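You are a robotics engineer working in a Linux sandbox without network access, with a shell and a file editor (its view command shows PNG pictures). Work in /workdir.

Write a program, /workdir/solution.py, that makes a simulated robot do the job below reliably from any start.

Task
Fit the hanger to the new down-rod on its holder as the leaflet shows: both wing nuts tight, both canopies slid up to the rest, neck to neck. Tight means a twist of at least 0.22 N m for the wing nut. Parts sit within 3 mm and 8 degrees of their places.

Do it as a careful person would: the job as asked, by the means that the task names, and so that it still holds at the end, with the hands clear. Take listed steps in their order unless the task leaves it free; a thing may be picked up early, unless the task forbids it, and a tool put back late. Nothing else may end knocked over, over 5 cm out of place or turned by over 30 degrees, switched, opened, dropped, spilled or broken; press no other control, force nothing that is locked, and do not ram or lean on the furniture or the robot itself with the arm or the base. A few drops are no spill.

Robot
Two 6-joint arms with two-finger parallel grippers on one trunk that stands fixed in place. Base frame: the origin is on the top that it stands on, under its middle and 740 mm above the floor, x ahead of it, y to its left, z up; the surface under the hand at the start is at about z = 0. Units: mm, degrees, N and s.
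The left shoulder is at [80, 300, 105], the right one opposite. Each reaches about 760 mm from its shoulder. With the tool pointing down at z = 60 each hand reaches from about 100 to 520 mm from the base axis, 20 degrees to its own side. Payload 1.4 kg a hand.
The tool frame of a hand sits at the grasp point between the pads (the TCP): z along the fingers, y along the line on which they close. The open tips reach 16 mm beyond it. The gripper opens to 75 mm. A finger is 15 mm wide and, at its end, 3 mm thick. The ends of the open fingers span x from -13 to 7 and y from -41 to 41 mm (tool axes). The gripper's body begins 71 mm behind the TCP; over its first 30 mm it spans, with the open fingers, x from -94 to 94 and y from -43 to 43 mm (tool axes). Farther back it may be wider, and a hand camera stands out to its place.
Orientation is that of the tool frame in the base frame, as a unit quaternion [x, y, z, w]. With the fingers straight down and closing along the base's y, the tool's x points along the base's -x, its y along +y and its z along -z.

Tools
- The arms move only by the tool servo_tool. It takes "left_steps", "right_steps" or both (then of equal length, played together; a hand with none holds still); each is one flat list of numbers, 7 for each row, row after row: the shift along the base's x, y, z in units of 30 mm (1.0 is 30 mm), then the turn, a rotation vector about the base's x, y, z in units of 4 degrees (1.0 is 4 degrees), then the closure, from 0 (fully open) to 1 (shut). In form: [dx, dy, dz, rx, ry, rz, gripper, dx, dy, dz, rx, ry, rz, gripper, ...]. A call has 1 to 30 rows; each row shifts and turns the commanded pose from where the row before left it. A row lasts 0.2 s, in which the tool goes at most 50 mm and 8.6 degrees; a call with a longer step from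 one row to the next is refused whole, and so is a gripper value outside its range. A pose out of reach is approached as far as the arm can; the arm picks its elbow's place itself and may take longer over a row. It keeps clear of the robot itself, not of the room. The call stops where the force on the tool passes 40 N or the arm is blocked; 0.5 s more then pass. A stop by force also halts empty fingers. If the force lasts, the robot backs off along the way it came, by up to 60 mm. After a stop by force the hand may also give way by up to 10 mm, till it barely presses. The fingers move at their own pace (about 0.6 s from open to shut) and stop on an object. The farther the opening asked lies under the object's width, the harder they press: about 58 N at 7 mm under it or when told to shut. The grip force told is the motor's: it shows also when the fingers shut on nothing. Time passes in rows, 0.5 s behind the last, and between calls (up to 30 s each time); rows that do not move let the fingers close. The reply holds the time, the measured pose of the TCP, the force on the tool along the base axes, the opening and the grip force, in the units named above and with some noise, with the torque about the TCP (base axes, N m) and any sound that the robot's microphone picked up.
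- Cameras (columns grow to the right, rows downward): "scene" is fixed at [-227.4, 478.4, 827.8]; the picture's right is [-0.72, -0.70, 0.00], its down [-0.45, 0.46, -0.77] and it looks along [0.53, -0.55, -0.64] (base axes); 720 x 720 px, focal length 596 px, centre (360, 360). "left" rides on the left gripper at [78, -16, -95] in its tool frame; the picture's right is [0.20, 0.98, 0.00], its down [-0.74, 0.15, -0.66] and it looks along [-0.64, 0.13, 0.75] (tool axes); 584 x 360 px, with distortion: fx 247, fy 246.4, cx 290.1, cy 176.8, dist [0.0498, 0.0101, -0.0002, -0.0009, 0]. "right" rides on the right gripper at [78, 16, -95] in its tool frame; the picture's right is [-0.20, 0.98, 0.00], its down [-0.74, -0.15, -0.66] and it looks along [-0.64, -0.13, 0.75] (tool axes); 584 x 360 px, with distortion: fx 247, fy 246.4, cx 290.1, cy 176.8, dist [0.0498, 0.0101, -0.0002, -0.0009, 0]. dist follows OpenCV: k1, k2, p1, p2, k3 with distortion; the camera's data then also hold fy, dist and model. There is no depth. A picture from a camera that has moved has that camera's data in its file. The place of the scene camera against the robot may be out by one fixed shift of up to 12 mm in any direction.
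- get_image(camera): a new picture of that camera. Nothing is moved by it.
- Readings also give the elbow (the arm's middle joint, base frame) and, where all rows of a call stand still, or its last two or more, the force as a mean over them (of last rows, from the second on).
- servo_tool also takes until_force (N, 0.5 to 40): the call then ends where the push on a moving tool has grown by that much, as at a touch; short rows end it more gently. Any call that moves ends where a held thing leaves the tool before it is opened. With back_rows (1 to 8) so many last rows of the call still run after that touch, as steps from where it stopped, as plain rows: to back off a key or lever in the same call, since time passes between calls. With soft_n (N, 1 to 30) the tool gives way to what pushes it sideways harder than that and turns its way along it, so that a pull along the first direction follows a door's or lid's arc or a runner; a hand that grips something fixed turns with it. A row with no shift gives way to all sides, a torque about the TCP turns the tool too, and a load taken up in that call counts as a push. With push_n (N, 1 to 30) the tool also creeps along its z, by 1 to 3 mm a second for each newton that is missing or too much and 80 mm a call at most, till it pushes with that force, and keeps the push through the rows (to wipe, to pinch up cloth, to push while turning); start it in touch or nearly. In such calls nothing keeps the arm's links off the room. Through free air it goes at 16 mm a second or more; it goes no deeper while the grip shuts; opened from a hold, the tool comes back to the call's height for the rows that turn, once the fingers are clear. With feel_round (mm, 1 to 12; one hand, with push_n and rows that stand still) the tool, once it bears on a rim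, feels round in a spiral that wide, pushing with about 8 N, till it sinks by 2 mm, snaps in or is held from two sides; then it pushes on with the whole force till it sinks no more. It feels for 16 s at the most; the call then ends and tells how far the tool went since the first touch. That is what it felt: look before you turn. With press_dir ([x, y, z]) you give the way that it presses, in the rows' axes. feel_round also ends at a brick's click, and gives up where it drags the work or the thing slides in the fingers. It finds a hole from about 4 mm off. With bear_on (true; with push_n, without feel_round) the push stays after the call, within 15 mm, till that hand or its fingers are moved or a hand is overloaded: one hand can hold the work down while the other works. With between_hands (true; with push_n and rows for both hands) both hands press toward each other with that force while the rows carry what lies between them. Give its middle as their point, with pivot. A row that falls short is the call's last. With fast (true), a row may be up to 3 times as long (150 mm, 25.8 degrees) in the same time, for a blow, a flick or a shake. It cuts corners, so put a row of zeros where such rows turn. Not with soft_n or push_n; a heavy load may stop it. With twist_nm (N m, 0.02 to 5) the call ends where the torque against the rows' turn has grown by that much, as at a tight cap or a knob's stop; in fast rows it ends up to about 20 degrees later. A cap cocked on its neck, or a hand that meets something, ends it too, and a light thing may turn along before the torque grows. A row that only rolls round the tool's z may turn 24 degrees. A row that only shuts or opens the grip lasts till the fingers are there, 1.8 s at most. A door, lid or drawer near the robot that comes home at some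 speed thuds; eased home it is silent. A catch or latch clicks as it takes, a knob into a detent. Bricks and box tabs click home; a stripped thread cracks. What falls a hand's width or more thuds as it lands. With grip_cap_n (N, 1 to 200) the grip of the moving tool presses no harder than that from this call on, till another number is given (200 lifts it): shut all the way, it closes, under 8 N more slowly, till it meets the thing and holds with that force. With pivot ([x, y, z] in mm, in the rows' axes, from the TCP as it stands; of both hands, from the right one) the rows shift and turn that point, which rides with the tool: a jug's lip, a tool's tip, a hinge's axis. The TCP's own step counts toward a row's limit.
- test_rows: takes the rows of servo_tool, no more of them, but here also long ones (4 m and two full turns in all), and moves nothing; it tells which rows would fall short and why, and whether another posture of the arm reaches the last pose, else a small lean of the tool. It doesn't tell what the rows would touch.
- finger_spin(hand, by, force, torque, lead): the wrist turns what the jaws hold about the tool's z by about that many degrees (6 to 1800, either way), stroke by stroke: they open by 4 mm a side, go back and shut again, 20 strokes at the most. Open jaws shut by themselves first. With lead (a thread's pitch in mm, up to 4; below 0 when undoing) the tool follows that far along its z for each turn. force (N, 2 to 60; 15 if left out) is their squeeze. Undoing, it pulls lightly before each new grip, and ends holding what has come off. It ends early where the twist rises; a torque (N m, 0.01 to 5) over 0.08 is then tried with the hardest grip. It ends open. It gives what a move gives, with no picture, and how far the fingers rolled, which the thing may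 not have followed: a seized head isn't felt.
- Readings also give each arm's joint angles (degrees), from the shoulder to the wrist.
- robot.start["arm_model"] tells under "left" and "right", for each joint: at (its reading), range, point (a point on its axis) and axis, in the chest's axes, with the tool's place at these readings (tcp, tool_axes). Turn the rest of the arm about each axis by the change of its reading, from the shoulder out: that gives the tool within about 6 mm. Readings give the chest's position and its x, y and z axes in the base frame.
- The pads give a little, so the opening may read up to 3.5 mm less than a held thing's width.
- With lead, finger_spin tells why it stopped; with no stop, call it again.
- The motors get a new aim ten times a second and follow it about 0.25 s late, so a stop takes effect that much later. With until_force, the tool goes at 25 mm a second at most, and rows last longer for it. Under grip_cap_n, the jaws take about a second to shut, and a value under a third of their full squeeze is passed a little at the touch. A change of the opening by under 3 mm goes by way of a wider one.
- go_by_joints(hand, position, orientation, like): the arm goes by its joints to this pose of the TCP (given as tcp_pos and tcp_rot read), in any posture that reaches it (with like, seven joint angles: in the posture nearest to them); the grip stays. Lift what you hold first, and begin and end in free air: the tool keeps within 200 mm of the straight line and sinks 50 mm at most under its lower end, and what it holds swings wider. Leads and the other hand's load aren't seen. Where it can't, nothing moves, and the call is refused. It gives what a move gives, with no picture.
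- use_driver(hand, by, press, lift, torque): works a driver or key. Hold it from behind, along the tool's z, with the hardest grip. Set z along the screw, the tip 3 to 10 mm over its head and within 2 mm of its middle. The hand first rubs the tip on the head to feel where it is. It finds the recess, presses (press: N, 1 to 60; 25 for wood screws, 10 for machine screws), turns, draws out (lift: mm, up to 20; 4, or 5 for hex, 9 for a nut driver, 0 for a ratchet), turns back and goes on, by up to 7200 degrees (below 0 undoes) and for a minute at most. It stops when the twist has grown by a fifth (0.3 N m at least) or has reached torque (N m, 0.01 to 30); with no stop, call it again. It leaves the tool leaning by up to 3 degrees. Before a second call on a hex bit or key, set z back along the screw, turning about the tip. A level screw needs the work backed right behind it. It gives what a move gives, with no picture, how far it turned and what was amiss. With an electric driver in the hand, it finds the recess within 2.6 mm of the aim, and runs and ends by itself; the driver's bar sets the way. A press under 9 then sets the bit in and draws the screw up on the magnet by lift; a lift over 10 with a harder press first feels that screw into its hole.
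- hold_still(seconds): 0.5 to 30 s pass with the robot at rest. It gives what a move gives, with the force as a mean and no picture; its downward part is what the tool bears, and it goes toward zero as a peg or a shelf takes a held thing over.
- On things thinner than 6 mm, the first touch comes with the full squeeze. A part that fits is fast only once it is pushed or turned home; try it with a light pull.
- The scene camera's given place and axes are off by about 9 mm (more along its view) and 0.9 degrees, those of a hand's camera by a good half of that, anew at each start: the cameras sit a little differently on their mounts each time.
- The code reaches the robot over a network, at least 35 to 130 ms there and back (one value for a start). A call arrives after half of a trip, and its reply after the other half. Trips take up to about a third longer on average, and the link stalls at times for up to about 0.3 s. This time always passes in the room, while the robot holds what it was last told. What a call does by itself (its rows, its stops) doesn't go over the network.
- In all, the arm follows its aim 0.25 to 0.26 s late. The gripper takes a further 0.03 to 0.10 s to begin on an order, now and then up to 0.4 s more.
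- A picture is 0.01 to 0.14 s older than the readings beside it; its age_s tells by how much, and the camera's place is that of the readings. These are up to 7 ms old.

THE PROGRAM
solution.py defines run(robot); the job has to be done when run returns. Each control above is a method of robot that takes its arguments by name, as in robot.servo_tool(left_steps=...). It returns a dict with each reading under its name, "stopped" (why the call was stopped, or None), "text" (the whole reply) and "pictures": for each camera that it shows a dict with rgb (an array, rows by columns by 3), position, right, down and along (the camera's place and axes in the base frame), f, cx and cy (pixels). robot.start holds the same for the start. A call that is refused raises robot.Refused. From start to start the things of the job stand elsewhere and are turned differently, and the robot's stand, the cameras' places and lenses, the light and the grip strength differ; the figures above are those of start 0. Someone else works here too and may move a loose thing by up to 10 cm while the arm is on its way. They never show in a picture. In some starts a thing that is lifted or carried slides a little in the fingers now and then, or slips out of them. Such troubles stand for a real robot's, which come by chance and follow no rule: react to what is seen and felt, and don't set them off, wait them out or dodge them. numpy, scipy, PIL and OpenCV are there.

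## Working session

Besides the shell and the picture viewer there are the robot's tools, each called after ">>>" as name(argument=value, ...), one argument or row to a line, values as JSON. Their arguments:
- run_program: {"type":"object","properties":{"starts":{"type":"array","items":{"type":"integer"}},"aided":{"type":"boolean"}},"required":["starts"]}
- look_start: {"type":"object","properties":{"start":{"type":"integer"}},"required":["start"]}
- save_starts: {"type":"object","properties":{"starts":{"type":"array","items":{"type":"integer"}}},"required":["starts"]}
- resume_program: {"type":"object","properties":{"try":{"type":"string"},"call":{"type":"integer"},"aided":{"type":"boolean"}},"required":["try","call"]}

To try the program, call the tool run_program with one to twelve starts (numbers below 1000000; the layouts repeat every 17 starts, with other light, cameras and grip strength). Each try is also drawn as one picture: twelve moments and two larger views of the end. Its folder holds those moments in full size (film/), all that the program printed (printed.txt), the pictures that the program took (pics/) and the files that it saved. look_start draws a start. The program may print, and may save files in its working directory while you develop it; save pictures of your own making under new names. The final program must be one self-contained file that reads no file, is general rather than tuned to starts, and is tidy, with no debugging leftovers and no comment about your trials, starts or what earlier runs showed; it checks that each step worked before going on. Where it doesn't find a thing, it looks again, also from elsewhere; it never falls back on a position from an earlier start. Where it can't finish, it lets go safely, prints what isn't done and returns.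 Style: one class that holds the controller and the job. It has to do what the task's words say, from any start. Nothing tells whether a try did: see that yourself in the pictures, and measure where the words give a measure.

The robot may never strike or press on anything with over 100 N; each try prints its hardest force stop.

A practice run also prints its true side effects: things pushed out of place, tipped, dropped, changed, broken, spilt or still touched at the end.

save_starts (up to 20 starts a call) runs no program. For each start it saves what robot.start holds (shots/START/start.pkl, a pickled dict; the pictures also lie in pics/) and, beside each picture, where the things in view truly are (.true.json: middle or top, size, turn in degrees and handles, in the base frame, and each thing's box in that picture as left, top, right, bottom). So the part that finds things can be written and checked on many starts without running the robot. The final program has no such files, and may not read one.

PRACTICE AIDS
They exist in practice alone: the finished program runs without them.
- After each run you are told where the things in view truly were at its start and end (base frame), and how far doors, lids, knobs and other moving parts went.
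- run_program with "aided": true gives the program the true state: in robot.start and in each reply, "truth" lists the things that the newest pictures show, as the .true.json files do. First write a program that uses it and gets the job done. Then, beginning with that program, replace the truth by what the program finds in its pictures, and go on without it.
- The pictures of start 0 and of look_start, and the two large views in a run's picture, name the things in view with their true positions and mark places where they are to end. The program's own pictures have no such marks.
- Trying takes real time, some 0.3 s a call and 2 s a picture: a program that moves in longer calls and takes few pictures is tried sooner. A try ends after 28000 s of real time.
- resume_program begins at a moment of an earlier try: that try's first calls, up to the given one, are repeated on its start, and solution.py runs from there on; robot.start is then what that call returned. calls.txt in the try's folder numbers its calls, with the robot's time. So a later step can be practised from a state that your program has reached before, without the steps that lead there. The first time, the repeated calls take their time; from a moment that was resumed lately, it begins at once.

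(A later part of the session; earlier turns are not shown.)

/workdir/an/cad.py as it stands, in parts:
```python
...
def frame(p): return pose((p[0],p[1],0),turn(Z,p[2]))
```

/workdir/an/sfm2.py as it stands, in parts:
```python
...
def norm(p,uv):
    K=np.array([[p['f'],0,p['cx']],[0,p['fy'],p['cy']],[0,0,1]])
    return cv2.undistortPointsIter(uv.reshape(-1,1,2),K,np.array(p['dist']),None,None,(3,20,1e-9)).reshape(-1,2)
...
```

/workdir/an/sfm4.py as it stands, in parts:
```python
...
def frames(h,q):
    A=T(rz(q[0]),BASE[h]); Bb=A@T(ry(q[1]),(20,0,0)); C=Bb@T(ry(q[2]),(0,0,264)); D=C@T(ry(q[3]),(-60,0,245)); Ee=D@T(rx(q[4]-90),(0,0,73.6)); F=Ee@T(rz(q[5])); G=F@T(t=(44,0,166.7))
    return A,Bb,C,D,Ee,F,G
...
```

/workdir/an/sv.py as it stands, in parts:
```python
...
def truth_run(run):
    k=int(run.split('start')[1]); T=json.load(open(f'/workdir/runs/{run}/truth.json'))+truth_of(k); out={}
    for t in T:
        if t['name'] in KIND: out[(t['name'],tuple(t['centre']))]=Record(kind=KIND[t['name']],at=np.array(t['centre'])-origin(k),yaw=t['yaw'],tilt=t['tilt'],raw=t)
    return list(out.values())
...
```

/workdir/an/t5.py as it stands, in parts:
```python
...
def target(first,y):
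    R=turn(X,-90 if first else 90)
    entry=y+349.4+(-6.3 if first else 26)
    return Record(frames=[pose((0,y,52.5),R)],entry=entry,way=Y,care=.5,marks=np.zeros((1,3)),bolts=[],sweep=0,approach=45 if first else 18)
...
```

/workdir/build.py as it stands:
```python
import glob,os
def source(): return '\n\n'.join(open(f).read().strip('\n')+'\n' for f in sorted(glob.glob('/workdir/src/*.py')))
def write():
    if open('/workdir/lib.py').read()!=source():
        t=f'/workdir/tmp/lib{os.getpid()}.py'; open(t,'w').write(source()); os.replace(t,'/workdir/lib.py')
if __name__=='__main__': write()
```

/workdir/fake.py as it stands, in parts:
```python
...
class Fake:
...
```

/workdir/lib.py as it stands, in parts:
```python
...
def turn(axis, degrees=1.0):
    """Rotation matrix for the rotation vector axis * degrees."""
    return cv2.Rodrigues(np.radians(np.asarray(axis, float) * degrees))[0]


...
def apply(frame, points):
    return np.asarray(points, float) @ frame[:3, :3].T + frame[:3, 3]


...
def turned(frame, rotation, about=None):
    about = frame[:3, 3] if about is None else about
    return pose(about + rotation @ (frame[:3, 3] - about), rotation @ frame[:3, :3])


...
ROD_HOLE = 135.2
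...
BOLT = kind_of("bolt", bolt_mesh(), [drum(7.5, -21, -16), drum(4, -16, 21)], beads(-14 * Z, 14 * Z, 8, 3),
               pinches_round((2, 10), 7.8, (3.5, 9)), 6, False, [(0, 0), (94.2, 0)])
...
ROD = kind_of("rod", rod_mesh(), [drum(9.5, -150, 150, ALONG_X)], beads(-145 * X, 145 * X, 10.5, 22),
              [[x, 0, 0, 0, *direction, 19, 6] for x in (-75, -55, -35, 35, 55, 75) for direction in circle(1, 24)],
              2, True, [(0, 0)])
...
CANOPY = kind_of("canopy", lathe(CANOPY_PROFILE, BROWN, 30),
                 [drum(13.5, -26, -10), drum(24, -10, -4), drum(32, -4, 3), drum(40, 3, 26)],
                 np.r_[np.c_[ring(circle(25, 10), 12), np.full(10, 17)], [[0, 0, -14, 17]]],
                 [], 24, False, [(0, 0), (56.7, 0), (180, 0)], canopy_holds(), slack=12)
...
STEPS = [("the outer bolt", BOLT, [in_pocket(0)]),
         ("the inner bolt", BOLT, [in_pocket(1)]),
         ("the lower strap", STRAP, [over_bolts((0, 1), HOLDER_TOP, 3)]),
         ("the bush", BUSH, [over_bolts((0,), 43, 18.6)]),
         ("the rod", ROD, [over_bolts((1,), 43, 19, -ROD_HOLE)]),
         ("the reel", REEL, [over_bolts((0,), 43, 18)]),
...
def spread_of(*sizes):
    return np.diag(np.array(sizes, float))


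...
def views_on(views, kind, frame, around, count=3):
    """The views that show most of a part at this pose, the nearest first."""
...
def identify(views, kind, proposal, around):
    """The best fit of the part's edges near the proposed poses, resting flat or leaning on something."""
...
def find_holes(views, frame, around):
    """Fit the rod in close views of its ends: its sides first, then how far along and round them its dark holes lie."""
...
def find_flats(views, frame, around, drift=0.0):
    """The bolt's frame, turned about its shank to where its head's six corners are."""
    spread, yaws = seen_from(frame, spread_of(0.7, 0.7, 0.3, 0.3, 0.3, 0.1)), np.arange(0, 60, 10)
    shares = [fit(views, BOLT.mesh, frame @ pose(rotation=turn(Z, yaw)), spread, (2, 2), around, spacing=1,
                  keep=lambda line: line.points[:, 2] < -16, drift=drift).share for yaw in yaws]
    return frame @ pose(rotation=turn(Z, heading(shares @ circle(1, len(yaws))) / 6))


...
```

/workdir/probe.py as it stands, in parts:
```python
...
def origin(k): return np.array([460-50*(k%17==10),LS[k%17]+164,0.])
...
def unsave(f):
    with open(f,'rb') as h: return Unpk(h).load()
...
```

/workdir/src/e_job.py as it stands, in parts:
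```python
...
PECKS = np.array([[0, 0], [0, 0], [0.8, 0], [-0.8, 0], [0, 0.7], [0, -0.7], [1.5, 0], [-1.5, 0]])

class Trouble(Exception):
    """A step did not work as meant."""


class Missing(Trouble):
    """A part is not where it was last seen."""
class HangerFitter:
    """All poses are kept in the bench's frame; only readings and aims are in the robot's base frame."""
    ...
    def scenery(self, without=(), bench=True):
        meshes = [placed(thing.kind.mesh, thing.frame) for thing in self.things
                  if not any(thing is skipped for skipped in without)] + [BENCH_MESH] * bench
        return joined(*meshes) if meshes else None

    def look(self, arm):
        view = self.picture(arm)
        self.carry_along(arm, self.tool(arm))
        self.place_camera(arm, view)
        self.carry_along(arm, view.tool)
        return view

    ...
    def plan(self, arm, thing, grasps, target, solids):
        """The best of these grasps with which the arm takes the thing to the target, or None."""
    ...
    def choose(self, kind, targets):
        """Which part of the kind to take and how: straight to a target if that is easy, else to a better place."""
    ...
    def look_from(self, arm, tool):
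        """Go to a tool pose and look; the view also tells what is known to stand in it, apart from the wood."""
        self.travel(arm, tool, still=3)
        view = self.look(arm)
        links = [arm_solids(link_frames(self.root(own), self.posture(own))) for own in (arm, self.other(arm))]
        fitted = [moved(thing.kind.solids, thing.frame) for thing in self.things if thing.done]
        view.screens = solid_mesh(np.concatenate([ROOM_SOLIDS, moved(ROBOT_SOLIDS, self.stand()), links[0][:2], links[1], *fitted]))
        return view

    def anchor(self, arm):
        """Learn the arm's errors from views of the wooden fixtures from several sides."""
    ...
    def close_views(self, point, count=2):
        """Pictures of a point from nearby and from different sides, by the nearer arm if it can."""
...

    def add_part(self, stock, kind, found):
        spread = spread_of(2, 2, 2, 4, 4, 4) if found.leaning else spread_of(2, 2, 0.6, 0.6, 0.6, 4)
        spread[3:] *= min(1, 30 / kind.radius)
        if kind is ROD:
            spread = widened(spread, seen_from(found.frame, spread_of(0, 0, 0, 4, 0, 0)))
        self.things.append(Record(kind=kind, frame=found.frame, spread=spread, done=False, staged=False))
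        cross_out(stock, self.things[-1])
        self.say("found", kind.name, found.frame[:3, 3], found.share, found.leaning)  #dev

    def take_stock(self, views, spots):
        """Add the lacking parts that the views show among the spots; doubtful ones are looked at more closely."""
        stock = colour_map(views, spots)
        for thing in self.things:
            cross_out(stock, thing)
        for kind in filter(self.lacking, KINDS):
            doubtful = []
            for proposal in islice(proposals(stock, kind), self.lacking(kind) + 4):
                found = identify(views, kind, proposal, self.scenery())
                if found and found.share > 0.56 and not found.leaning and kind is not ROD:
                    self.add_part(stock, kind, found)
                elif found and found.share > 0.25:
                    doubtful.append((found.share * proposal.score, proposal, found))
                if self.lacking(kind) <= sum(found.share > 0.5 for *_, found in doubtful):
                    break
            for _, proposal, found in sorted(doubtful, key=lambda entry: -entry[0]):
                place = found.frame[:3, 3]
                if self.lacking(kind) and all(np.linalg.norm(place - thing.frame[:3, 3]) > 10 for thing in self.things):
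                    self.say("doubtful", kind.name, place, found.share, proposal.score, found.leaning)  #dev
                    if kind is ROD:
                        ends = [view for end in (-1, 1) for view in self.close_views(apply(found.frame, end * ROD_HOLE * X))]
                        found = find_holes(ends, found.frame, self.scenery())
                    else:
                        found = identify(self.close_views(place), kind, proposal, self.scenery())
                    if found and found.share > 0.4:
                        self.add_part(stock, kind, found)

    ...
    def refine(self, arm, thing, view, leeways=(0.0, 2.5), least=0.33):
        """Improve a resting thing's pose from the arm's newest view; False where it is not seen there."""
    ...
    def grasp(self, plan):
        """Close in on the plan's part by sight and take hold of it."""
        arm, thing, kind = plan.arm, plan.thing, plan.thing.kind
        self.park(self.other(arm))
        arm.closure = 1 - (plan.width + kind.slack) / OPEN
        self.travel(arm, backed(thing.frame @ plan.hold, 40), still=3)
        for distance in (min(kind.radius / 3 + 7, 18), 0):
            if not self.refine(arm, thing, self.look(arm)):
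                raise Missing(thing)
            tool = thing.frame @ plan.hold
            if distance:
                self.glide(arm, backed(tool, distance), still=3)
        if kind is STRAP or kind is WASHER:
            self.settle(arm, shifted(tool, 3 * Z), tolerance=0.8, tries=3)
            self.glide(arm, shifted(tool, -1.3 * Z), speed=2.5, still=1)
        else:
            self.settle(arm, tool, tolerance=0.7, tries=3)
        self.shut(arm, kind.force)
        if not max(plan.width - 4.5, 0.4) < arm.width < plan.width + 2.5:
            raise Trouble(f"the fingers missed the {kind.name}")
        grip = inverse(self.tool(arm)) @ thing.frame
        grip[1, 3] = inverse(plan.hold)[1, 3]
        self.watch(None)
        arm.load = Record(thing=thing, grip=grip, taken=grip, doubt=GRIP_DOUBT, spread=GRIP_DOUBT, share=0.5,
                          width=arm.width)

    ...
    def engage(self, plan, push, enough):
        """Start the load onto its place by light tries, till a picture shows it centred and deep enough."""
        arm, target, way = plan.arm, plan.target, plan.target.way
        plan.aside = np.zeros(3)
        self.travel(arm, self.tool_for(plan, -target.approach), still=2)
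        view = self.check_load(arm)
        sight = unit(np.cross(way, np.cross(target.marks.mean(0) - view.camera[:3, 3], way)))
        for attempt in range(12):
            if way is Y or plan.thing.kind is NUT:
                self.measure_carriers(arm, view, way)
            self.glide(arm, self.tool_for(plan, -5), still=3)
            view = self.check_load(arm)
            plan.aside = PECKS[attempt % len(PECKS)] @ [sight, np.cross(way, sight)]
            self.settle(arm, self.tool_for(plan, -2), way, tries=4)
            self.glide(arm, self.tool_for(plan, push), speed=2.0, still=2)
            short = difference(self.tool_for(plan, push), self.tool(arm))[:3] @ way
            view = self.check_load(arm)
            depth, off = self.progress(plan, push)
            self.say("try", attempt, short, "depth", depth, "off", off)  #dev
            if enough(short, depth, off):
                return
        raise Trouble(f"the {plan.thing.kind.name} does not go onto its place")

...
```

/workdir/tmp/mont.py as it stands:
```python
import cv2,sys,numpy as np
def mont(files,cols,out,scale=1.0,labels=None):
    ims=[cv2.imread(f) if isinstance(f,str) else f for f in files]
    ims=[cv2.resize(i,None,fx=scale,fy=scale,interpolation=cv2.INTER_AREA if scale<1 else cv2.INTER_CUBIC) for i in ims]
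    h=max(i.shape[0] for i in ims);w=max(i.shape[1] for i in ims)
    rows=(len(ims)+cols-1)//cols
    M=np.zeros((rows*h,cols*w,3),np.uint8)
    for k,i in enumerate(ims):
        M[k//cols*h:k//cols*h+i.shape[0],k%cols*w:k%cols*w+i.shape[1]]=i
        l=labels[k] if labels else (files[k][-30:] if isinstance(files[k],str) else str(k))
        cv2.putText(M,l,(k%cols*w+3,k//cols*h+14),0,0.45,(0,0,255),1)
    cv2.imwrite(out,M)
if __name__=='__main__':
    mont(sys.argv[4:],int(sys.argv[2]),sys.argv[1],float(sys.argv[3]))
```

```bash
cd /workdir && python - <<'EOF'
p='src/e_job.py'; s=open(p).read()
s=s.replace('''    def add_part(self, stock, kind, found):
''','''    def add_part(self, stock, kind, found, views):
        if kind is BOLT:
            found.frame = find_flats(views_on(views, kind, found.frame, self.scenery()), found.frame, self.scenery(), 1)
''')
s=s.replace('''                    self.add_part(stock, kind, found)
                elif''','''                    self.add_part(stock, kind, found, views)
                elif''')
s=s.replace('''                    if kind is ROD:
                        ends = [view for end in (-1, 1) for view in self.close_views(apply(found.frame, end * ROD_HOLE * X))]
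                        found = find_holes(ends, found.frame, self.scenery())
                    else:
                        found = identify(self.close_views(place), kind, proposal, self.scenery())
                    if found and found.share > 0.4:
                        self.add_part(stock, kind, found)
''','''                    if kind is ROD:
                        close = [view for end in (-X, X) for view in self.close_views(apply(found.frame, ROD_HOLE * end))]
                        found = close and find_holes(close, found.frame, self.scenery())
                    else:
                        close = self.close_views(place)
                        found = identify(close, kind, proposal, self.scenery())
                    if found and found.share > 0.4:
                        self.add_part(stock, kind, found, close)
''')
s=s.replace('''            if not self.refine(arm, thing, self.look(arm)):
                raise Missing(thing)
            tool = thing.frame @ plan.hold
''','''            view = self.look(arm)
            if not self.refine(arm, thing, view):
                raise Missing(thing)
            if kind is BOLT:
                thing.frame = find_flats([view], thing.frame, self.scenery([thing]))
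            tool = thing.frame @ plan.hold
''')
s=s.replace('''            plan.aside = PECKS[attempt % len(PECKS)] @ [sight, np.cross(way, sight)]
''','''            plan.aside = PECKS[attempt % len(PECKS)] @ [sight, np.cross(way, sight)]
            if plan.thing.kind is BOLT:
                plan.goal = turned(goal, turn(Z, TWISTS[attempt % len(TWISTS)]))
''')
s=s.replace('''        arm, target, way = plan.arm, plan.target, plan.target.way
        plan.aside = np.zeros(3)''','''        arm, target, way, goal = plan.arm, plan.target, plan.target.way, plan.goal
        plan.aside = np.zeros(3)''')
s=s.replace('''

class Trouble(''','''TWISTS = (0, 0, 0, 0, 0, 0, 10, -10, 10, -10, 20, -20)


class Trouble(''')
open(p,'w').write(s)
EOF
cd an && cat > plantest.py <<'EOF'
from common import *
import os; os.chdir('/workdir/tmp')
import probe,fake
from probe import *
def found_things(k):
    from sv import truth_run,RUNS
    T=truth_run(RUNS[k]); out=[]
    for t in unsave(f'/workdir/tmp/found{k}.pk'):
        q=min((q for q in T if q.kind is t.kind),key=lambda q:np.linalg.norm(q.at-t.frame[:3,3]))
        f=t.frame.copy()
        if np.linalg.norm(q.at-f[:3,3])>3: f[:3,3]=q.at
        out.append(Record(kind=t.kind,frame=f,spread=spread_of(2,2,.7,.5,.5,2),done=False,staged=False))
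    return out
def fitter(k):
    s=HangerFitter(fake.Fake(k)); s.errors[:2]=-origin(k)[:2]; s.things=found_things(k); s.searching=False
    s.say=lambda *a:None
    for a in s.arms.values(): a.mount=a.given_mount; a.joints=a.parked
    return s
if __name__=='__main__':
  for k in map(int,sys.argv[1:]):
    s=fitter(k); out=[]; t0=time.time()
    for name,kind,targets in STEPS:
        c=[t for t in s.things if t.kind is kind and not t.done]
        if not c: out.append(kind.name+' ?'); continue
        for n in range(3):
            p=s.choose(kind,targets)
            if p is None: out.append(kind.name.upper()+' NONE'); c[0].done=True; c[0].frame=targets[0].frames[0]; break
            p.thing.frame=p.goal; out.append(f'{kind.name[-4:]} {p.arm.name[0]}{p.cost:.1f}'+('>' if p.staging else '')+('' if p.staging or p.target is targets[0] else '*'))
            if p.staging: p.thing.staged=True
            else: p.thing.done=True; p.thing.frame=p.goal if kind is not CANOPY else targets[0].frames[0]; break
    print(k,'|'.join(out),round(time.time()-t0,1),flush=True)
EOF
(python plantest.py 0 1 2 3 4 5 6 7 > /workdir/tmp/p1.txt 2>&1 &) ; python plantest.py 8 9 10 11 12 13 14 15 16 > /workdir/tmp/p2.txt 2>&1; sleep 20; cat /workdir/tmp/p1.txt /workdir/tmp/p2.txt
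```

```text
0 bolt l0.6|bolt l6.5|trap r2.8|bush l2.5|rod r0.3|reel l0.8|trap r3.8|sher l0.8|sher r3.1| nut r3.3*| nut l3.8*|nopy r1.4>|nopy r1.3|nopy r2.5 13.9
1 bolt l0.5|bolt l0.5|trap l1.4|bush l0.8|rod l0.5|reel l1.8|trap l2.1|sher l0.6|sher l0.6| nut l4.0| nut l5.4>| nut l1.0|nopy r2.2>|nopy l1.7|nopy r3.9 20.7
8 bolt l0.5|bolt l0.5|trap l0.5|bush l0.8|rod r2.4|reel l0.6|trap l2.8|sher l0.6|sher l0.6| nut l1.7| nut l4.7|nopy r3.1>|nopy l2.6|nopy r2.0 21.4
9 bolt l0.5|bolt l1.0|trap l1.4|bush l0.8|rod l0.3|reel l0.6|trap l2.3|sher l0.6|sher l0.6| nut l1.8|WING NUT NONE|nopy r2.2>|nopy l1.7|CANOPY NONE 14.2
10 bolt r0.6|bolt r1.2|trap r0.5|bush r0.8|rod r0.1|reel r0.6|trap r0.6|sher r0.6|sher r0.6| nut r0.9|WING NUT NONE|nopy r1.3>|nopy r1.2|nopy r6.4>|nopy r5.9* 14.3
11 bolt l1.1|bolt l4.9|trap l2.0|bush l1.1|rod r0.3|reel l0.9|trap l3.7|sher l0.9|sher l1.0| nut r3.7*| nut l7.1>| nut l3.3*|nopy r1.4>|nopy r1.3|nopy r2.6 84.4
12 bolt l0.9|bolt l0.8|trap l3.7|bush l1.1|rod r0.8|REEL NONE|trap l3.9|sher l0.9|sher l1.0| nut l4.0*| nut l5.1*|nopy r1.4>|nopy r1.3|nopy r0.3 15.3
13 bolt l0.6|bolt l0.5|trap l1.4|bush l1.2|rod l0.6|reel l0.6|trap l2.0|sher l0.6|sher l0.6| nut l1.2| nut l3.2|nopy r2.2>|nopy l1.7|nopy r5.0 17.6
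14 bolt l0.6|bolt l5.0|trap l0.8|bush l0.8|rod r2.8|reel l0.3|trap l1.2|sher l0.6|sher l0.6| nut l2.4| nut l1.3|nopy r3.2>|nopy r3.1|nopy r2.4 14.4
15 bolt r0.7|bolt l6.2|trap r0.5|bush r1.4|rod r0.6|REEL NONE|STRAP NONE|sher r0.7|sher r0.6| nut l5.3>| nut r1.7| nut l4.4>| nut r2.9*|nopy r1.4>|nopy r1.3|nopy r3.6 31.2
16 bolt l0.5|bolt l0.6|trap l0.9|bush l0.8|rod r1.5|reel l2.3|trap l2.8|sher l0.6|sher l0.6| nut l1.7| nut l2.7|nopy r3.2>|nopy r3.1|nopy r2.5 15.7
```

```bash
sleep 120; cat /workdir/tmp/p1.txt | tail -n +3; cd /workdir; python build.py
```

```text
2 bolt r0.6|bolt r6.1|trap r0.8|bush r2.9|rod r0.5|reel r0.9|STRAP NONE|sher r0.8|sher r3.5| nut r1.7|WING NUT NONE|nopy r1.4>|nopy r1.3|nopy r5.2 227.6
3 bolt l0.5|bolt l0.5|trap l1.4|bush l0.8|rod r4.7|reel l0.6|trap l2.3|sher l0.6|sher l0.6| nut l1.2|WING NUT NONE|nopy r2.2>|nopy l1.7|CANOPY NONE 19.4
4 bolt l0.5|bolt l4.9|trap l1.4|bush l0.8|rod l0.4|reel l3.4|trap l5.1|sher l0.6|sher l0.6| nut l1.2| nut l1.0|nopy r2.2>|nopy l1.7|nopy r3.9 20.5
5 bolt l0.5|bolt l0.5|trap l0.5|bush l0.8|rod l2.7|REEL NONE|trap l1.7|sher l0.6|sher l0.6| nut l1.7| nut l2.0|nopy r3.9>|nopy r3.3*|nopy r2.3 19.6
6 bolt l0.6|bolt l2.1|trap l0.5|bush l0.8|rod r1.1|reel l2.3|trap l2.7|sher l0.6|sher l1.3| nut l3.2*|WING NUT NONE|nopy l3.8>|nopy r2.8*|nopy r0.1 15.7
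7 bolt r0.5|bolt r4.9|trap r1.4|bush r0.8|rod r0.3|reel r4.4|trap r2.3|sher r0.6|sher r0.6| nut r1.2| nut r1.9|nopy r2.0>|nopy r1.3|nopy r6.7>|nopy r5.8* 16.5
```

>>> run_program(
  starts=[221,222,225,229,234,235,237],
)

```text
start 221: the program ran to its end; ended at 601 s after 320 calls; force stops 0; side effects: none; picture: runs/019_start221/film.png
truly, at the start (base frame, mm): hanger bolt middle [467.0, 48.0, 21.0], turned 70.0 degrees; hanger bolt middle [255.0, 270.0, 21.0], turned 145.0 degrees; hanger strap middle [315.0, 15.0, 14.0], turned -77.0 degrees; new down-rod middle [251.0, -219.0, 9.0], turned 81.0 degrees; brass bush middle [555.0, 98.0, 9.0], turned 55.0 degrees; rubber reel middle [579.0, 330.0, 9.0], turned -83.0 degrees; hanger strap middle [355.0, -228.0, 2.0], turned -81.0 degrees; wide washer middle [428.0, 187.0, 9.0], turned -98.0 degrees; new canopy middle [353.0, -646.0, 26.0], turned 138.0 degrees; new canopy middle [438.0, -401.0, 26.0], turned 11.0 degrees; wing nut middle [209.0, 141.0, 9.0], turned -107.0 degrees; wing nut middle [384.0, -72.0, 9.0], turned 161.0 degrees; yellow plug middle [399.0, 342.0, 7.0], turned -90.0 degrees; yellow test lead middle [287.0, 400.0, 3.0]; yellow plug middle [399.0, 458.0, 7.0], turned -90.0 degrees; hanger leaflet middle [606.0, -150.0, 214.0], turned -90.0 degrees
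truly, at the end (base frame, mm): hanger bolt middle [460.0, -50.0, 56.0], turned 90.0 degrees; hanger bolt middle [460.0, 14.0, 56.0], turned -90.0 degrees; hanger strap middle [315.0, 15.0, 14.0], turned -77.0 degrees; new down-rod middle [460.0, -185.0, 55.0], turned 90.0 degrees; brass bush middle [460.0, 14.0, 53.0], turned -168.0 degrees; rubber reel middle [579.0, 330.0, 9.0], turned -83.0 degrees; hanger strap middle [460.0, -18.0, 42.0], turned 91.0 degrees; wide washer middle [428.0, 187.0, 9.0], turned -98.0 degrees; new canopy middle [353.0, -646.0, 26.0], turned 138.0 degrees; new canopy middle [438.0, -401.0, 26.0], turned 11.0 degrees; wing nut middle [209.0, 141.0, 9.0], turned -107.0 degrees; wing nut middle [384.0, -72.0, 9.0], turned 161.0 degrees; yellow plug middle [399.0, 342.0, 7.0], turned -90.0 degrees; yellow plug middle [399.0, 458.0, 7.0], turned -90.0 degrees; black plug middle [399.0, 517.0, 7.0], turned -90.0 degrees; yellow test lead middle [287.0, 400.0, 3.0]
step 5 troubles 3

start 222: the program ran to its end; ended at 598 s after 332 calls; force stops 0; side effects: none; picture: runs/019_start222/film.png
truly, at the start (base frame, mm): hanger bolt middle [197.0, 239.0, 21.0], turned -169.0 degrees; hanger bolt middle [232.0, 170.0, 21.0], turned -157.0 degrees; hanger strap middle [400.0, 294.0, 2.0], turned -100.0 degrees; new down-rod middle [407.0, -78.0, 9.0], turned 75.0 degrees; brass bush middle [471.0, 369.0, 9.0], turned 97.0 degrees; rubber reel middle [505.0, 566.0, 14.0], turned -43.0 degrees; hanger strap middle [369.0, 150.0, 2.0], turned -113.0 degrees; wide washer middle [351.0, 506.0, 9.0], turned -65.0 degrees; wide washer middle [421.0, 512.0, 9.0], turned -108.0 degrees; new canopy middle [217.0, -195.0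, 26.0], turned -67.0 degrees; new canopy middle [332.0, -291.0, 26.0], turned -59.0 degrees; wing nut middle [579.0, 472.0, 9.0], turned -26.0 degrees; wing nut middle [565.0, 407.0, 9.0], turned 25.0 degrees; yellow test lead middle [287.0, 700.0, 3.0]; yellow plug middle [399.0, 642.0, 7.0], turned -90.0 degrees; yellow plug middle [399.0, 758.0, 7.0], turned -90.0 degrees
truly, at the end (base frame, mm): hanger bolt middle [460.0, 314.0, 56.0], turned 30.0 degrees; hanger bolt middle [460.0, 250.0, 56.0], turned -150.0 degrees; hanger strap middle [461.0, 281.0, 42.0], turned 90.0 degrees; new down-rod middle [461.0, 114.0, 53.0], turned 90.0 degrees; rubber reel middle [460.0, 313.0, 53.0], turned 148.0 degrees; hanger strap middle [460.0, 281.0, 63.0], turned 89.0 degrees; wide washer middle [351.0, 506.0, 9.0], turned -65.0 degrees; wide washer middle [432.0, 503.0, 9.0], turned -144.0 degrees; new canopy middle [217.0, -195.0, 26.0], turned -67.0 degrees; new canopy middle [332.0, -291.0, 26.0], turned -59.0 degrees; wing nut middle [579.0, 472.0, 9.0], turned -26.0 degrees; wing nut middle [565.0, 407.0, 9.0], turned 25.0 degrees; yellow plug middle [399.0, 642.0, 7.0], turned -90.0 degrees; yellow test lead middle [287.0, 700.0, 3.0]; yellow plug middle [399.0, 758.0, 7.0], turned -90.0 degrees; hanger leaflet middle [606.0, 150.0, 214.0], turned -90.0 degrees
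step 7 troubles 3

start 225: the program ran to its end; ended at 411 s after 218 calls; force stops 0; side effects: none; picture: runs/019_start225/film.png
truly, at the start (base frame, mm): hanger bolt middle [222.0, 381.0, 21.0], turned 122.0 degrees; hanger bolt middle [603.0, 511.0, 21.0], turned 138.0 degrees; hanger strap middle [261.0, 225.0, 2.0], turned -88.0 degrees; new down-rod middle [153.0, 13.0, 9.0], turned 117.0 degrees; brass bush middle [449.0, 486.0, 17.0], turned -31.0 degrees; rubber reel middle [414.0, 303.0, 9.0], turned -94.0 degrees; hanger strap middle [386.0, 67.0, 2.0], turned -66.0 degrees; wide washer middle [309.0, 494.0, 9.0], turned -123.0 degrees; wide washer middle [357.0, 512.0, 9.0], turned -88.0 degrees; new canopy middle [362.0, -3.0, 26.0], turned 28.0 degrees; new canopy middle [412.0, -343.0, 26.0], turned 100.0 degrees; wing nut middle [363.0, 583.0, 9.0], turned -101.0 degrees; wing nut middle [401.0, 215.0, 9.0], turned 92.0 degrees; yellow test lead middle [287.0, 700.0, 3.0]; yellow plug middle [399.0, 642.0, 7.0], turned -90.0 degrees; yellow plug middle [399.0, 758.0, 7.0], turned -90.0 degrees
truly, at the end (base frame, mm): hanger bolt middle [211.0, 68.0, 5.0], turned -16.0 degrees; hanger bolt middle [603.0, 511.0, 21.0], turned 138.0 degrees; hanger strap middle [261.0, 225.0, 2.0], turned -88.0 degrees; new down-rod middle [153.0, 13.0, 9.0], turned 117.0 degrees; brass bush middle [449.0, 486.0, 17.0], turned -31.0 degrees; rubber reel middle [414.0, 303.0, 9.0], turned -94.0 degrees; hanger strap middle [386.0, 67.0, 2.0], turned -66.0 degrees; new canopy middle [362.0, -3.0, 26.0], turned 28.0 degrees; new canopy middle [412.0, -343.0, 26.0], turned 100.0 degrees; wing nut middle [363.0, 583.0, 9.0],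 turned -101.0 degrees; wing nut middle [401.0, 215.0, 9.0], turned 92.0 degrees; hanger leaflet middle [606.0, 150.0, 214.0], turned -90.0 degrees
step 0 troubles 3

start 229: the program ran to its end; ended at 301 s after 137 calls; force stops 0; side effects: none; picture: runs/019_start229/film.png
truly, at the start (base frame, mm): hanger bolt middle [373.0, 346.0, 29.0], turned 179.0 degrees; hanger bolt middle [190.0, 194.0, 21.0], turned 144.0 degrees; hanger strap middle [274.0, 205.0, 2.0], turned -107.0 degrees; new down-rod middle [156.0, -71.0, 9.0], turned 85.0 degrees; rubber reel middle [396.0, 207.0, 9.0], turned 26.0 degrees; hanger strap middle [326.0, -19.0, 4.0], turned -80.0 degrees; wide washer middle [421.0, 341.0, 9.0], turned -116.0 degrees; wide washer middle [361.0, 387.0, 9.0], turned -63.0 degrees; new canopy middle [428.0, -336.0, 26.0], turned -44.0 degrees; new canopy middle [398.0, -183.0, 26.0], turned 22.0 degrees; wing nut middle [329.0, 495.0, 9.0], turned -56.0 degrees; wing nut middle [593.0, 360.0, 9.0], turned 138.0 degrees; yellow plug middle [399.0, 542.0, 7.0], turned -90.0 degrees; hanger leaflet middle [606.0, 50.0, 214.0], turned -90.0 degrees; yellow test lead middle [287.0, 600.0, 3.0]
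truly, at the end (base frame, mm): hanger bolt middle [373.0, 346.0, 29.0], turned 179.0 degrees; hanger bolt middle [460.0, 214.0, 56.0], turned 148.0 degrees; hanger strap middle [274.0, 205.0, 2.0], turned -107.0 degrees; new down-rod middle [156.0, -71.0, 9.0], turned 85.0 degrees; brass bush middle [228.0, 513.0, 9.0], turned 88.0 degrees; rubber reel middle [396.0, 207.0, 9.0], turned 26.0 degrees; hanger strap middle [326.0, -19.0, 4.0], turned -80.0 degrees; wide washer middle [421.0, 341.0, 9.0], turned -116.0 degrees; wide washer middle [361.0, 387.0, 9.0], turned -63.0 degrees; new canopy middle [428.0, -336.0, 26.0], turned -44.0 degrees; new canopy middle [398.0, -183.0, 26.0], turned 22.0 degrees; wing nut middle [329.0, 495.0, 9.0], turned -56.0 degrees; wing nut middle [593.0, 360.0, 9.0], turned 138.0 degrees; yellow test lead middle [287.0, 600.0, 3.0]; yellow plug middle [399.0, 542.0, 7.0], turned -90.0 degrees
step 1 troubles 3

start 234: the program ran to its end; ended at 1545 s after 919 calls; force stops 0; side effects: none; picture: runs/019_start234/film.png
truly, at the start (base frame, mm): hanger bolt middle [335.0, 592.0, 21.0], turned -154.0 degrees; hanger bolt middle [379.0, 600.0, 21.0], turned 4.0 degrees; hanger strap middle [322.0, 300.0, 14.0], turned -102.0 degrees; new down-rod middle [193.0, -51.0, 9.0], turned -57.0 degrees; brass bush middle [489.0, 358.0, 9.0], turned -92.0 degrees; rubber reel middle [226.0, 141.0, 9.0], turned 158.0 degrees; hanger strap middle [363.0, 108.0, 2.0], turned -110.0 degrees; wide washer middle [355.0, 493.0, 9.0], turned -122.0 degrees; wide washer middle [420.0, 432.0, 9.0], turned -58.0 degrees; new canopy middle [449.0, -34.0, 26.0], turned 78.0 degrees; new canopy middle [607.0, -209.0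, 26.0], turned -9.0 degrees; wing nut middle [214.0, 378.0, 9.0], turned -146.0 degrees; wing nut middle [174.0, 432.0, 9.0], turned -78.0 degrees; yellow test lead middle [287.0, 700.0, 3.0]; yellow plug middle [399.0, 642.0, 7.0], turned -90.0 degrees; yellow plug middle [399.0, 758.0, 7.0], turned -90.0 degrees
truly, at the end (base frame, mm): hanger bolt middle [460.0, 250.0, 56.0], turned 84.0 degrees; hanger strap middle [460.0, 282.0, 42.0], turned 90.0 degrees; new down-rod middle [461.0, 116.0, 53.0], turned 90.0 degrees; rubber reel middle [460.0, 315.0, 53.0], turned -2.0 degrees; hanger strap middle [461.0, 282.0, 63.0], turned -90.0 degrees; wide washer middle [460.0, 314.0, 66.0], turned -179.0 degrees; wide washer middle [461.0, 250.0, 66.0], turned 70.0 degrees; new canopy middle [456.0, -25.0, 26.0], turned -141.0 degrees; new canopy middle [607.0, -209.0, 26.0], turned -9.0 degrees; wing nut middle [460.0, 250.0, 76.0], turned -139.0 degrees; wing nut middle [460.0, 314.0, 76.0], turned 134.0 degrees; hanger leaflet middle [606.0, 150.0, 214.0], turned -90.0 degrees; yellow test lead middle [287.0, 700.0, 3.0]; yellow plug middle [399.0, 642.0, 7.0], turned -90.0 degrees; yellow plug middle [399.0, 758.0, 7.0], turned -90.0 degrees
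step 11 troubles 3

start 235: the program ran to its end; ended at 407 s after 191 calls; force stops 0; side effects: hg strap is still touched; picture: runs/019_start235/film.png
truly, at the start (base frame, mm): hanger bolt middle [611.0, 395.0, 21.0], turned 80.0 degrees; hanger bolt middle [318.0, 497.0, 21.0], turned 156.0 degrees; hanger strap middle [388.0, 91.0, 2.0], turned -101.0 degrees; new down-rod middle [142.0, -35.0, 9.0], turned -94.0 degrees; brass bush middle [464.0, 380.0, 17.0], turned 17.0 degrees; rubber reel middle [456.0, 280.0, 13.0], turned -150.0 degrees; hanger strap middle [305.0, 69.0, 12.0], turned -70.0 degrees; wide washer middle [322.0, 393.0, 9.0], turned -105.0 degrees; wide washer middle [408.0, 367.0, 9.0], turned -71.0 degrees; new canopy middle [251.0, -335.0, 26.0], turned 69.0 degrees; new canopy middle [589.0, -327.0, 26.0], turned -32.0 degrees; wing nut middle [432.0, 413.0, 17.0], turned -3.0 degrees; wing nut middle [465.0, 98.0, 17.0], turned -97.0 degrees; yellow plug middle [399.0, 542.0, 7.0], turned -90.0 degrees; hanger leaflet middle [606.0, 47.0, 214.0], turned -90.0 degrees; yellow test lead middle [287.0, 600.0, 3.0]
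truly, at the end (base frame, mm): hanger bolt middle [460.0, 150.0, 56.0], turned 30.0 degrees; hanger bolt middle [460.0, 214.0, 56.0], turned -30.0 degrees; hanger strap middle [388.0, 91.0, 2.0], turned -101.0 degrees; new down-rod middle [142.0, -35.0, 9.0], turned -94.0 degrees; brass bush middle [464.0, 380.0, 17.0], turned 17.0 degrees; rubber reel middle [456.0, 280.0, 13.0], turned -150.0 degrees; hanger strap middle [461.0, 182.0, 45.0], turned 90.0 degrees; wide washer middle [322.0, 393.0, 9.0], turned -105.0 degrees; wide washer middle [408.0, 367.0, 9.0], turned -71.0 degrees; new canopy middle [589.0, -327.0, 26.0], turned -32.0 degrees; wing nut middle [432.0, 413.0, 17.0], turned -3.0 degrees; wing nut middle [465.0, 98.0, 17.0], turned -97.0 degrees; hanger leaflet middle [606.0, 47.0, 214.0], turned -90.0 degrees; yellow plug middle [399.0, 542.0, 7.0], turned -90.0 degrees; yellow test lead middle [287.0, 600.0, 3.0]
step 2 troubles 1

start 237: the program ran to its end; ended at 598 s after 371 calls; force stops 0; side effects: hg strap is still touched; picture: runs/019_start237/film.png
truly, at the start (base frame, mm): hanger bolt middle [507.0, 494.0, 21.0], turned -119.0 degrees; hanger bolt middle [272.0, 237.0, 21.0], turned -38.0 degrees; hanger strap middle [373.0, 197.0, 2.0], turned -69.0 degrees; new down-rod middle [175.0, -161.0, 11.0], turned -19.0 degrees; brass bush middle [470.0, 270.0, 9.0], turned -136.0 degrees; rubber reel middle [560.0, 465.0, 9.0], turned -66.0 degrees; hanger strap middle [386.0, -33.0, 2.0], turned -64.0 degrees; wide washer middle [379.0, 410.0, 9.0], turned -99.0 degrees; wide washer middle [395.0, 359.0, 9.0], turned -106.0 degrees; new canopy middle [415.0, -297.0, 26.0], turned 34.0 degrees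; new canopy middle [608.0, -279.0, 26.0], turned -62.0 degrees; wing nut middle [525.0, 312.0, 17.0], turned 12.0 degrees; wing nut middle [242.0, 279.0, 9.0], turned 152.0 degrees; yellow plug middle [399.0, 542.0, 7.0], turned -90.0 degrees; hanger leaflet middle [608.0, 51.0, 214.0], turned -91.0 degrees; yellow test lead middle [287.0, 600.0, 3.0]
truly, at the end (base frame, mm): hanger bolt middle [457.0, 149.0, 56.0], turned -150.0 degrees; hanger bolt middle [476.0, 208.0, 45.0], turned 43.0 degrees; hanger strap middle [458.0, 181.0, 50.0], turned 91.0 degrees; new down-rod middle [175.0, -161.0, 11.0], turned -19.0 degrees; brass bush middle [470.0, 270.0, 9.0], turned -136.0 degrees; rubber reel middle [560.0, 465.0, 9.0], turned -66.0 degrees; hanger strap middle [386.0, -33.0, 2.0], turned -64.0 degrees; wide washer middle [379.0, 410.0, 9.0], turned -99.0 degrees; wide washer middle [395.0, 359.0, 9.0], turned -106.0 degrees; new canopy middle [415.0, -297.0, 26.0], turned 34.0 degrees; wing nut middle [242.0, 279.0, 9.0], turned 152.0 degrees; hanger leaflet middle [608.0, 51.0, 214.0], turned -91.0 degrees; yellow plug middle [399.0, 542.0, 7.0], turned -90.0 degrees; yellow test lead middle [287.0, 600.0, 3.0]
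step 2 troubles 3
```

```bash
cd /workdir/runs
for d in 019*; do echo "== $d"; grep -B3 'TROUBLE' $d/log.txt | cut -c1-150; tail -2 $d/log.txt | head -1 | cut -c1-150; done
```

```text
== 019_start221
#290 t554 c120   refine reel True 0.43 119 [-0.66 -0.66 -0.13  0.15 -0.13 -1.46] [119.47 316.1    8.77]
#292 t557 c121 look l 0 0.0 0 1.48
#292 t557 c121   refine reel False 0.26 138 [ 0.18  0.35 -0.16  0.1   0.01  0.8 ] [119.47 316.1    8.77]
#292 t557 c121 TROUBLE Missing 
--
#304 t576 c124   refine reel True 0.43 116 [ 0.17 -0.46  0.04  0.03 -0.04 -0.98] [119.62 315.59   8.73]
#306 t578 c125 look l 0 0.0 0 1.43
#306 t578 c125   refine reel False 0.25 136 [-0.49  1.48 -0.39  0.08  0.05  0.67] [119.62 315.59   8.73]
#306 t578 c125 TROUBLE Missing 
--
#318 t598 c128   refine reel True 0.41 121 [-0.18  0.16  0.07 -0.08 -0.36  0.6 ] [119.51 316.26   8.68]
#320 t601 c128 look l 0 0.0 0 1.19
#320 t601 c128   refine reel False 0.27 138 [-0.04  0.99 -0.51  0.03  0.26  0.05] [119.51 316.26   8.68]
#320 t601 c128 TROUBLE Missing 
       [-0.07,  0.01,  0.05,  0.02, -0.01,  3.22]]), done=False, staged=False)
== 019_start222
#253 t479 c111   refine reel True 0.57 156 [ 0.61 -0.47 -1.69  0.67  0.    1.17] [ 45.65 251.99  13.46]
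#255 t482 c111 look l 1 0.57 184 1.21
#255 t482 c111   refine reel True 0.51 204 [-0.57  0.09 -0.64  0.3   2.93 -2.86] [ 45.64 252.    13.36]
#259 t487 c111 TROUBLE Trouble the fingers missed the reel
--
#321 t581 c121   refine washer True 1.0 104 [ 0.9  -0.07  0.05 -0.   -0.02 -0.28] [-38.94 198.86   8.86]
#323 t584 c121 look l 1 0.72 229 1.26
#323 t584 c121   refine washer True 1.0 113 [ 0.16 -0.02  0.08 -0.02 -0.03 -0.14] [-38.83 198.78   8.92]
#328 t591 c121 TROUBLE Trouble the fingers missed the washer
--
#330 t594 c123 PLAN washer left 0.64 False 24.0 [ 0.   0.  66.3] 0
#332 t598 c123 look l 1 0.72 290 1.18
#332 t598 c123   refine washer False 0.12 102 [ 3.72 -4.79  0.11 -0.01 -0.09 -0.34] [-38.83 198.8    8.91]
#332 t598 c123 TROUBLE Missing 
       [-0.01,  0.  ,  0.01,  0.02, -0.02,  2.74]]), done=False, staged=False)
== 019_start225
#199 t378 c84 look l 1 0.9 418 1.02
#199 t378 c84   grip True [((0.66), 27)] [-0.03  0.07 -0.06 -0.06  0.2  -0.15] sd [0.5  0.21 0.56 0.59 1.27 1.34]
#199 t378 c84 try 11 4.38 depth 1.36 off 4.28
#199 t378 c84 TROUBLE Trouble the bolt does not go onto its place
--
#208 t394 c87   refine bolt True 0.84 34 [ 0.04 -0.01 -0.01  0.04 -0.07  0.27] [-246.5  -217.5    20.94]
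#210 t397 c87 look l 1 0.73 179 1.43
#210 t397 c87   refine bolt True 0.94 39 [ 0.91 -1.19 -0.17  2.85  1.3  -1.01] [-245.62 -218.67   20.78]
#214 t404 c88 TROUBLE Trouble the fingers missed the bolt
--
#216 t407 c89 PLAN bolt left 0.55 False 7.8 [ 0.   0.  55.5] 0
#218 t410 c89 look l 1 0.63 194 1.14
#218 t410 c90   refine bolt False 0.07 24 [ 0.12  0.51  0.02  0.15 -0.09  0.16] [-245.61 -218.69   20.78]
#218 t410 c90 TROUBLE Missing 
       [ 0.14,  0.14,  0.09,  0.43, -1.03,  3.65]]), done=False, staged=False)
== 019_start229
#122 t278 c84 PLAN bolt left 0.51 False 7.8 [  0.  -64.   55.5] 0
#124 t283 c84 look l 1 0.67 221 1.53
#124 t283 c84   refine bolt False 0.0 25 [0. 0. 0. 0. 0. 0.] [-269.4   -19.68   21.12]
#124 t283 c84 TROUBLE Missing 
--
#130 t290 c86 gain 27.44 44.68
#132 t294 c86 look l 1 0.87 385 0.87
#132 t294 c86 gain 12.16 17.08
#133 t297 c86 TROUBLE Trouble the arm was stopped on its way
#137 t301 c87 gain 96.5 232.0
#137 t301 c88 TROUBLE Trouble no free way
lib.Trouble: no free way
== 019_start234
#367 t632 c118   refine washer True 1.0 100 [-0.01  0.11 -0.1  -0.   -0.01  0.08] [-39.89 117.84   8.6 ]
#372 t639 c118 look l 1 0.77 462 1.02
#372 t639 c118   grip True [((0.03), 82), ((0.94), 69)] [2.47 0.25 2.32 0.1  2.26 0.1 ] sd [1.02 0.23 1.31 1.19 3.54 1.75]
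#373 t643 c119 TROUBLE Trouble the arm was stopped on its way
--
#734 t1199 c162 look l 1 0.71 412 0.71
#734 t1199 c162   grip True [((0.6), 82)] [ 0.   -0.01 -0.02  0.01 -0.11  0.02] sd [0.42 0.16 0.47 0.65 0.91 0.63]
#734 t1199 c162 try 11 1.86 depth 0.6 off 1.16
#734 t1199 c162 TROUBLE Trouble the wing nut does not go onto its place
--
#916 t1530 c186 PLAN canopy right 2.15 True 3.0 [-300.  -360.    25.5] 0
#919 t1545 c187 look r 1 0.73 557 1.32
#919 t1545 c187   refine canopy False 0.07 153 [-0.96  4.88  0.17  0.38 -0.36 -0.46] [ -11.81 -348.72   26.31]
#919 t1545 c187 TROUBLE Missing 
       [0.  , 0.  , 0.  , 0.  , 0.  , 2.53]]), done=False, staged=False)
== 019_start235
#189 t404 c114 look l 1 0.74 478 0.68
#189 t404 c114   grip True [((0.82), 206)] [ 0.   -0.02 -0.05 -0.01  0.05 -0.02] sd [0.1  0.07 0.26 0.64 0.49 0.23]
#190 t406 c114 down 37.5 [-0.45 -0.24 -2.92]
#190 t406 c114 TROUBLE Trouble the strap jams
lib.Trouble: there is no room to put the strap down
== 019_start237
#232 t427 c96 look l 1 0.75 440 0.71
#232 t427 c96   grip True [((0.83), 212)] [-0.14  0.04  0.38  0.08  0.02 -0.01] sd [0.09 0.08 0.31 0.66 0.54 0.19]
#233 t428 c96 down 34.43 [-0.64  2.08 -4.67]
#233 t428 c96 TROUBLE Trouble the strap jams
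--
#330 t544 c106 look l 1 0.81 353 0.69
#330 t544 c106   grip True [((0.66), 201)] [ 0.3   0.02  0.49  0.04 -0.27  0.02] sd [0.48 0.08 0.39 0.66 0.91 0.24]
#330 t544 c106 try 11 3.13 depth 1.11 off 5.93
#330 t544 c106 TROUBLE Trouble the strap does not go onto its place
--
#370 t596 c110 look l 1 0.78 422 0.7
#370 t596 c110   grip True [((0.82), 158)] [-0.1   0.03  0.26  0.11 -0.46  0.07] sd [0.11 0.09 0.31 0.67 0.58 0.25]
#371 t598 c110 down 34.41 [ 1.22  2.33 -4.96]
#371 t598 c110 TROUBLE Trouble the strap jams
lib.Trouble: the strap jams
```

```bash
cd /workdir/runs && grep -v 'gain\| look ' 019_start229/log.txt | cut -c1-150 | head -42; grep -A4 '^#133 ' 019_start229/texts.txt | cut -c1-300; grep -A4 '^#373 ' 019_start234/texts.txt | cut -c1-400
```

```text
#87 t197 c63 found canopy [ -62.09 -397.89   26.16] 0.72 False
#87 t197 c67 found canopy [ -32.35 -551.03   25.35] 0.69 False
#87 t197 c68 doubtful rod [-305.18 -284.85    9.58] 0.93 0.77 False
#96 t232 c70 found rod [-304.86 -284.66    9.89] 0.92 True
#96 t232 c71 found strap [-186.16   -9.51    1.3 ] 0.98 False
#96 t232 c72 found strap [-133.45 -232.77    1.37] 0.97 False
#96 t232 c72 found reel [-64.11  -6.94   8.67] 0.78 False
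#96 t232 c72 found washer [-38.96 127.12   8.83] 0.98 False
#96 t232 c73 found washer [-98.46 173.25   8.8 ] 1.0 False
#96 t232 c74 found bolt [-269.85  -19.91   21.04] 0.75 False
#96 t232 c76 found bolt [-269.4   -19.68   21.12] 0.77 False
#96 t232 c76 found wing nut [133.11 145.76   8.71] 0.81 False
#96 t232 c76 found wing nut [-130.75  282.05    8.74] 0.89 False
#96 t232 c77 found bush [-231.83  300.34    9.23] 0.87 False
#96 t232 c77 stand [ 8.41 -1.55 -0.11]
#96 t232 c77 STEP the outer bolt
#96 t232 c77 CHECKPOINT bolt
#96 t232 c80 PLAN bolt left 1.16 False 7.8 [ 0.   0.  55.5] 0
#99 t250 c80   refine bolt True 0.92 34 [ 0.76 -0.22 -0.06 -0.09  0.01 -0.57] [-269.11  -20.13   21.01]
#101 t253 c81   refine bolt True 0.89 33 [-0.19  0.01 -0.01 -0.02  0.02  0.04] [-269.38  -20.03   20.99]
#107 t260 c81   grip True [((0.92), 27)] [-0.05  0.13 -0.03 -0.17 -0.09 -0.31] sd [0.4  0.2  0.53 0.58 0.89 1.39]
#109 t264 c82   grip True [((0.95), 27)] [ 0.02 -0.07  0.04  0.08  0.08  0.08] sd [0.4  0.19 0.53 0.57 0.89 1.39]
#111 t267 c82   grip True [((0.89), 27)] [ 0.01 -0.02  0.    0.02  0.02  0.13] sd [0.41 0.19 0.53 0.57 0.92 1.37]
#117 t273 c82   grip True [((0.87), 27)] [-0.03  0.03 -0.04 -0.06 -0.13 -0.02] sd [0.41 0.19 0.53 0.57 0.93 1.36]
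#117 t273 c82 try 0 -0.72 depth 5.38 off 0.54
#118 t274 c82 down 6.5 [ 1.37 -0.71  0.14]
#119 t274 c82   grip True [((0.88), 27)] [ 0.    0.   -0.    0.   -0.   -0.01] sd [0.41 0.19 0.53 0.57 0.92 1.37]
#119 t274 c82 home 5.5 (np.float64(5.3761435733298555), np.float64(0.5479124198021247))
#122 t278 c83   refine bolt True 0.83 16 [ 0.21 -0.05  0.01 -0.1  -0.03 -0.01] [ 0.18 -0.04 55.5 ]
#122 t278 c83   refine bolt True 0.85 16 [ 0.07 -0.04  0.01 -0.02  0.05 -0.  ] [ 0.23 -0.07 55.5 ]
#122 t278 c83 STEP the inner bolt
#122 t278 c83 CHECKPOINT bolt
#122 t278 c84 PLAN bolt left 0.51 False 7.8 [  0.  -64.   55.5] 0
#124 t283 c84   refine bolt False 0.0 25 [0. 0. 0. 0. 0. 0.] [-269.4   -19.68   21.12]
#124 t283 c84 TROUBLE Missing 
#133 t297 c86 TROUBLE Trouble the arm was stopped on its way
#137 t301 c88 TROUBLE Trouble no free way
#137 t301 c88 Traceback (most recent call last):
  File "solution.py", line 10, in run
    name,kind,targets=STEPS[s.step]; s.say('STEP',name); s.do_step(kind,targets); s.step+=1
                                                         ~~~~~~~~~^^^^^^^^^^^^^^
  File "/workdir/lib.py", line 2215, in do_step
#133 servo_tool {'left_steps': 29}
time_s: 297.2
left_tcp_pos: [194.5, 312.3, 237.5]
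left_tcp_rot: [0.634, 0.624, 0.24, 0.389]
left_contact_force: [-0.9, 1.3, 1.6]
#373 servo_tool {'left_steps': 30}
time_s: 643.4
left_tcp_pos: [399.6, 348.6, 92.2]
left_tcp_rot: [-0.137, 0.987, -0.039, 0.069]
left_contact_force: [2.6, 0.4, 0.6]
```

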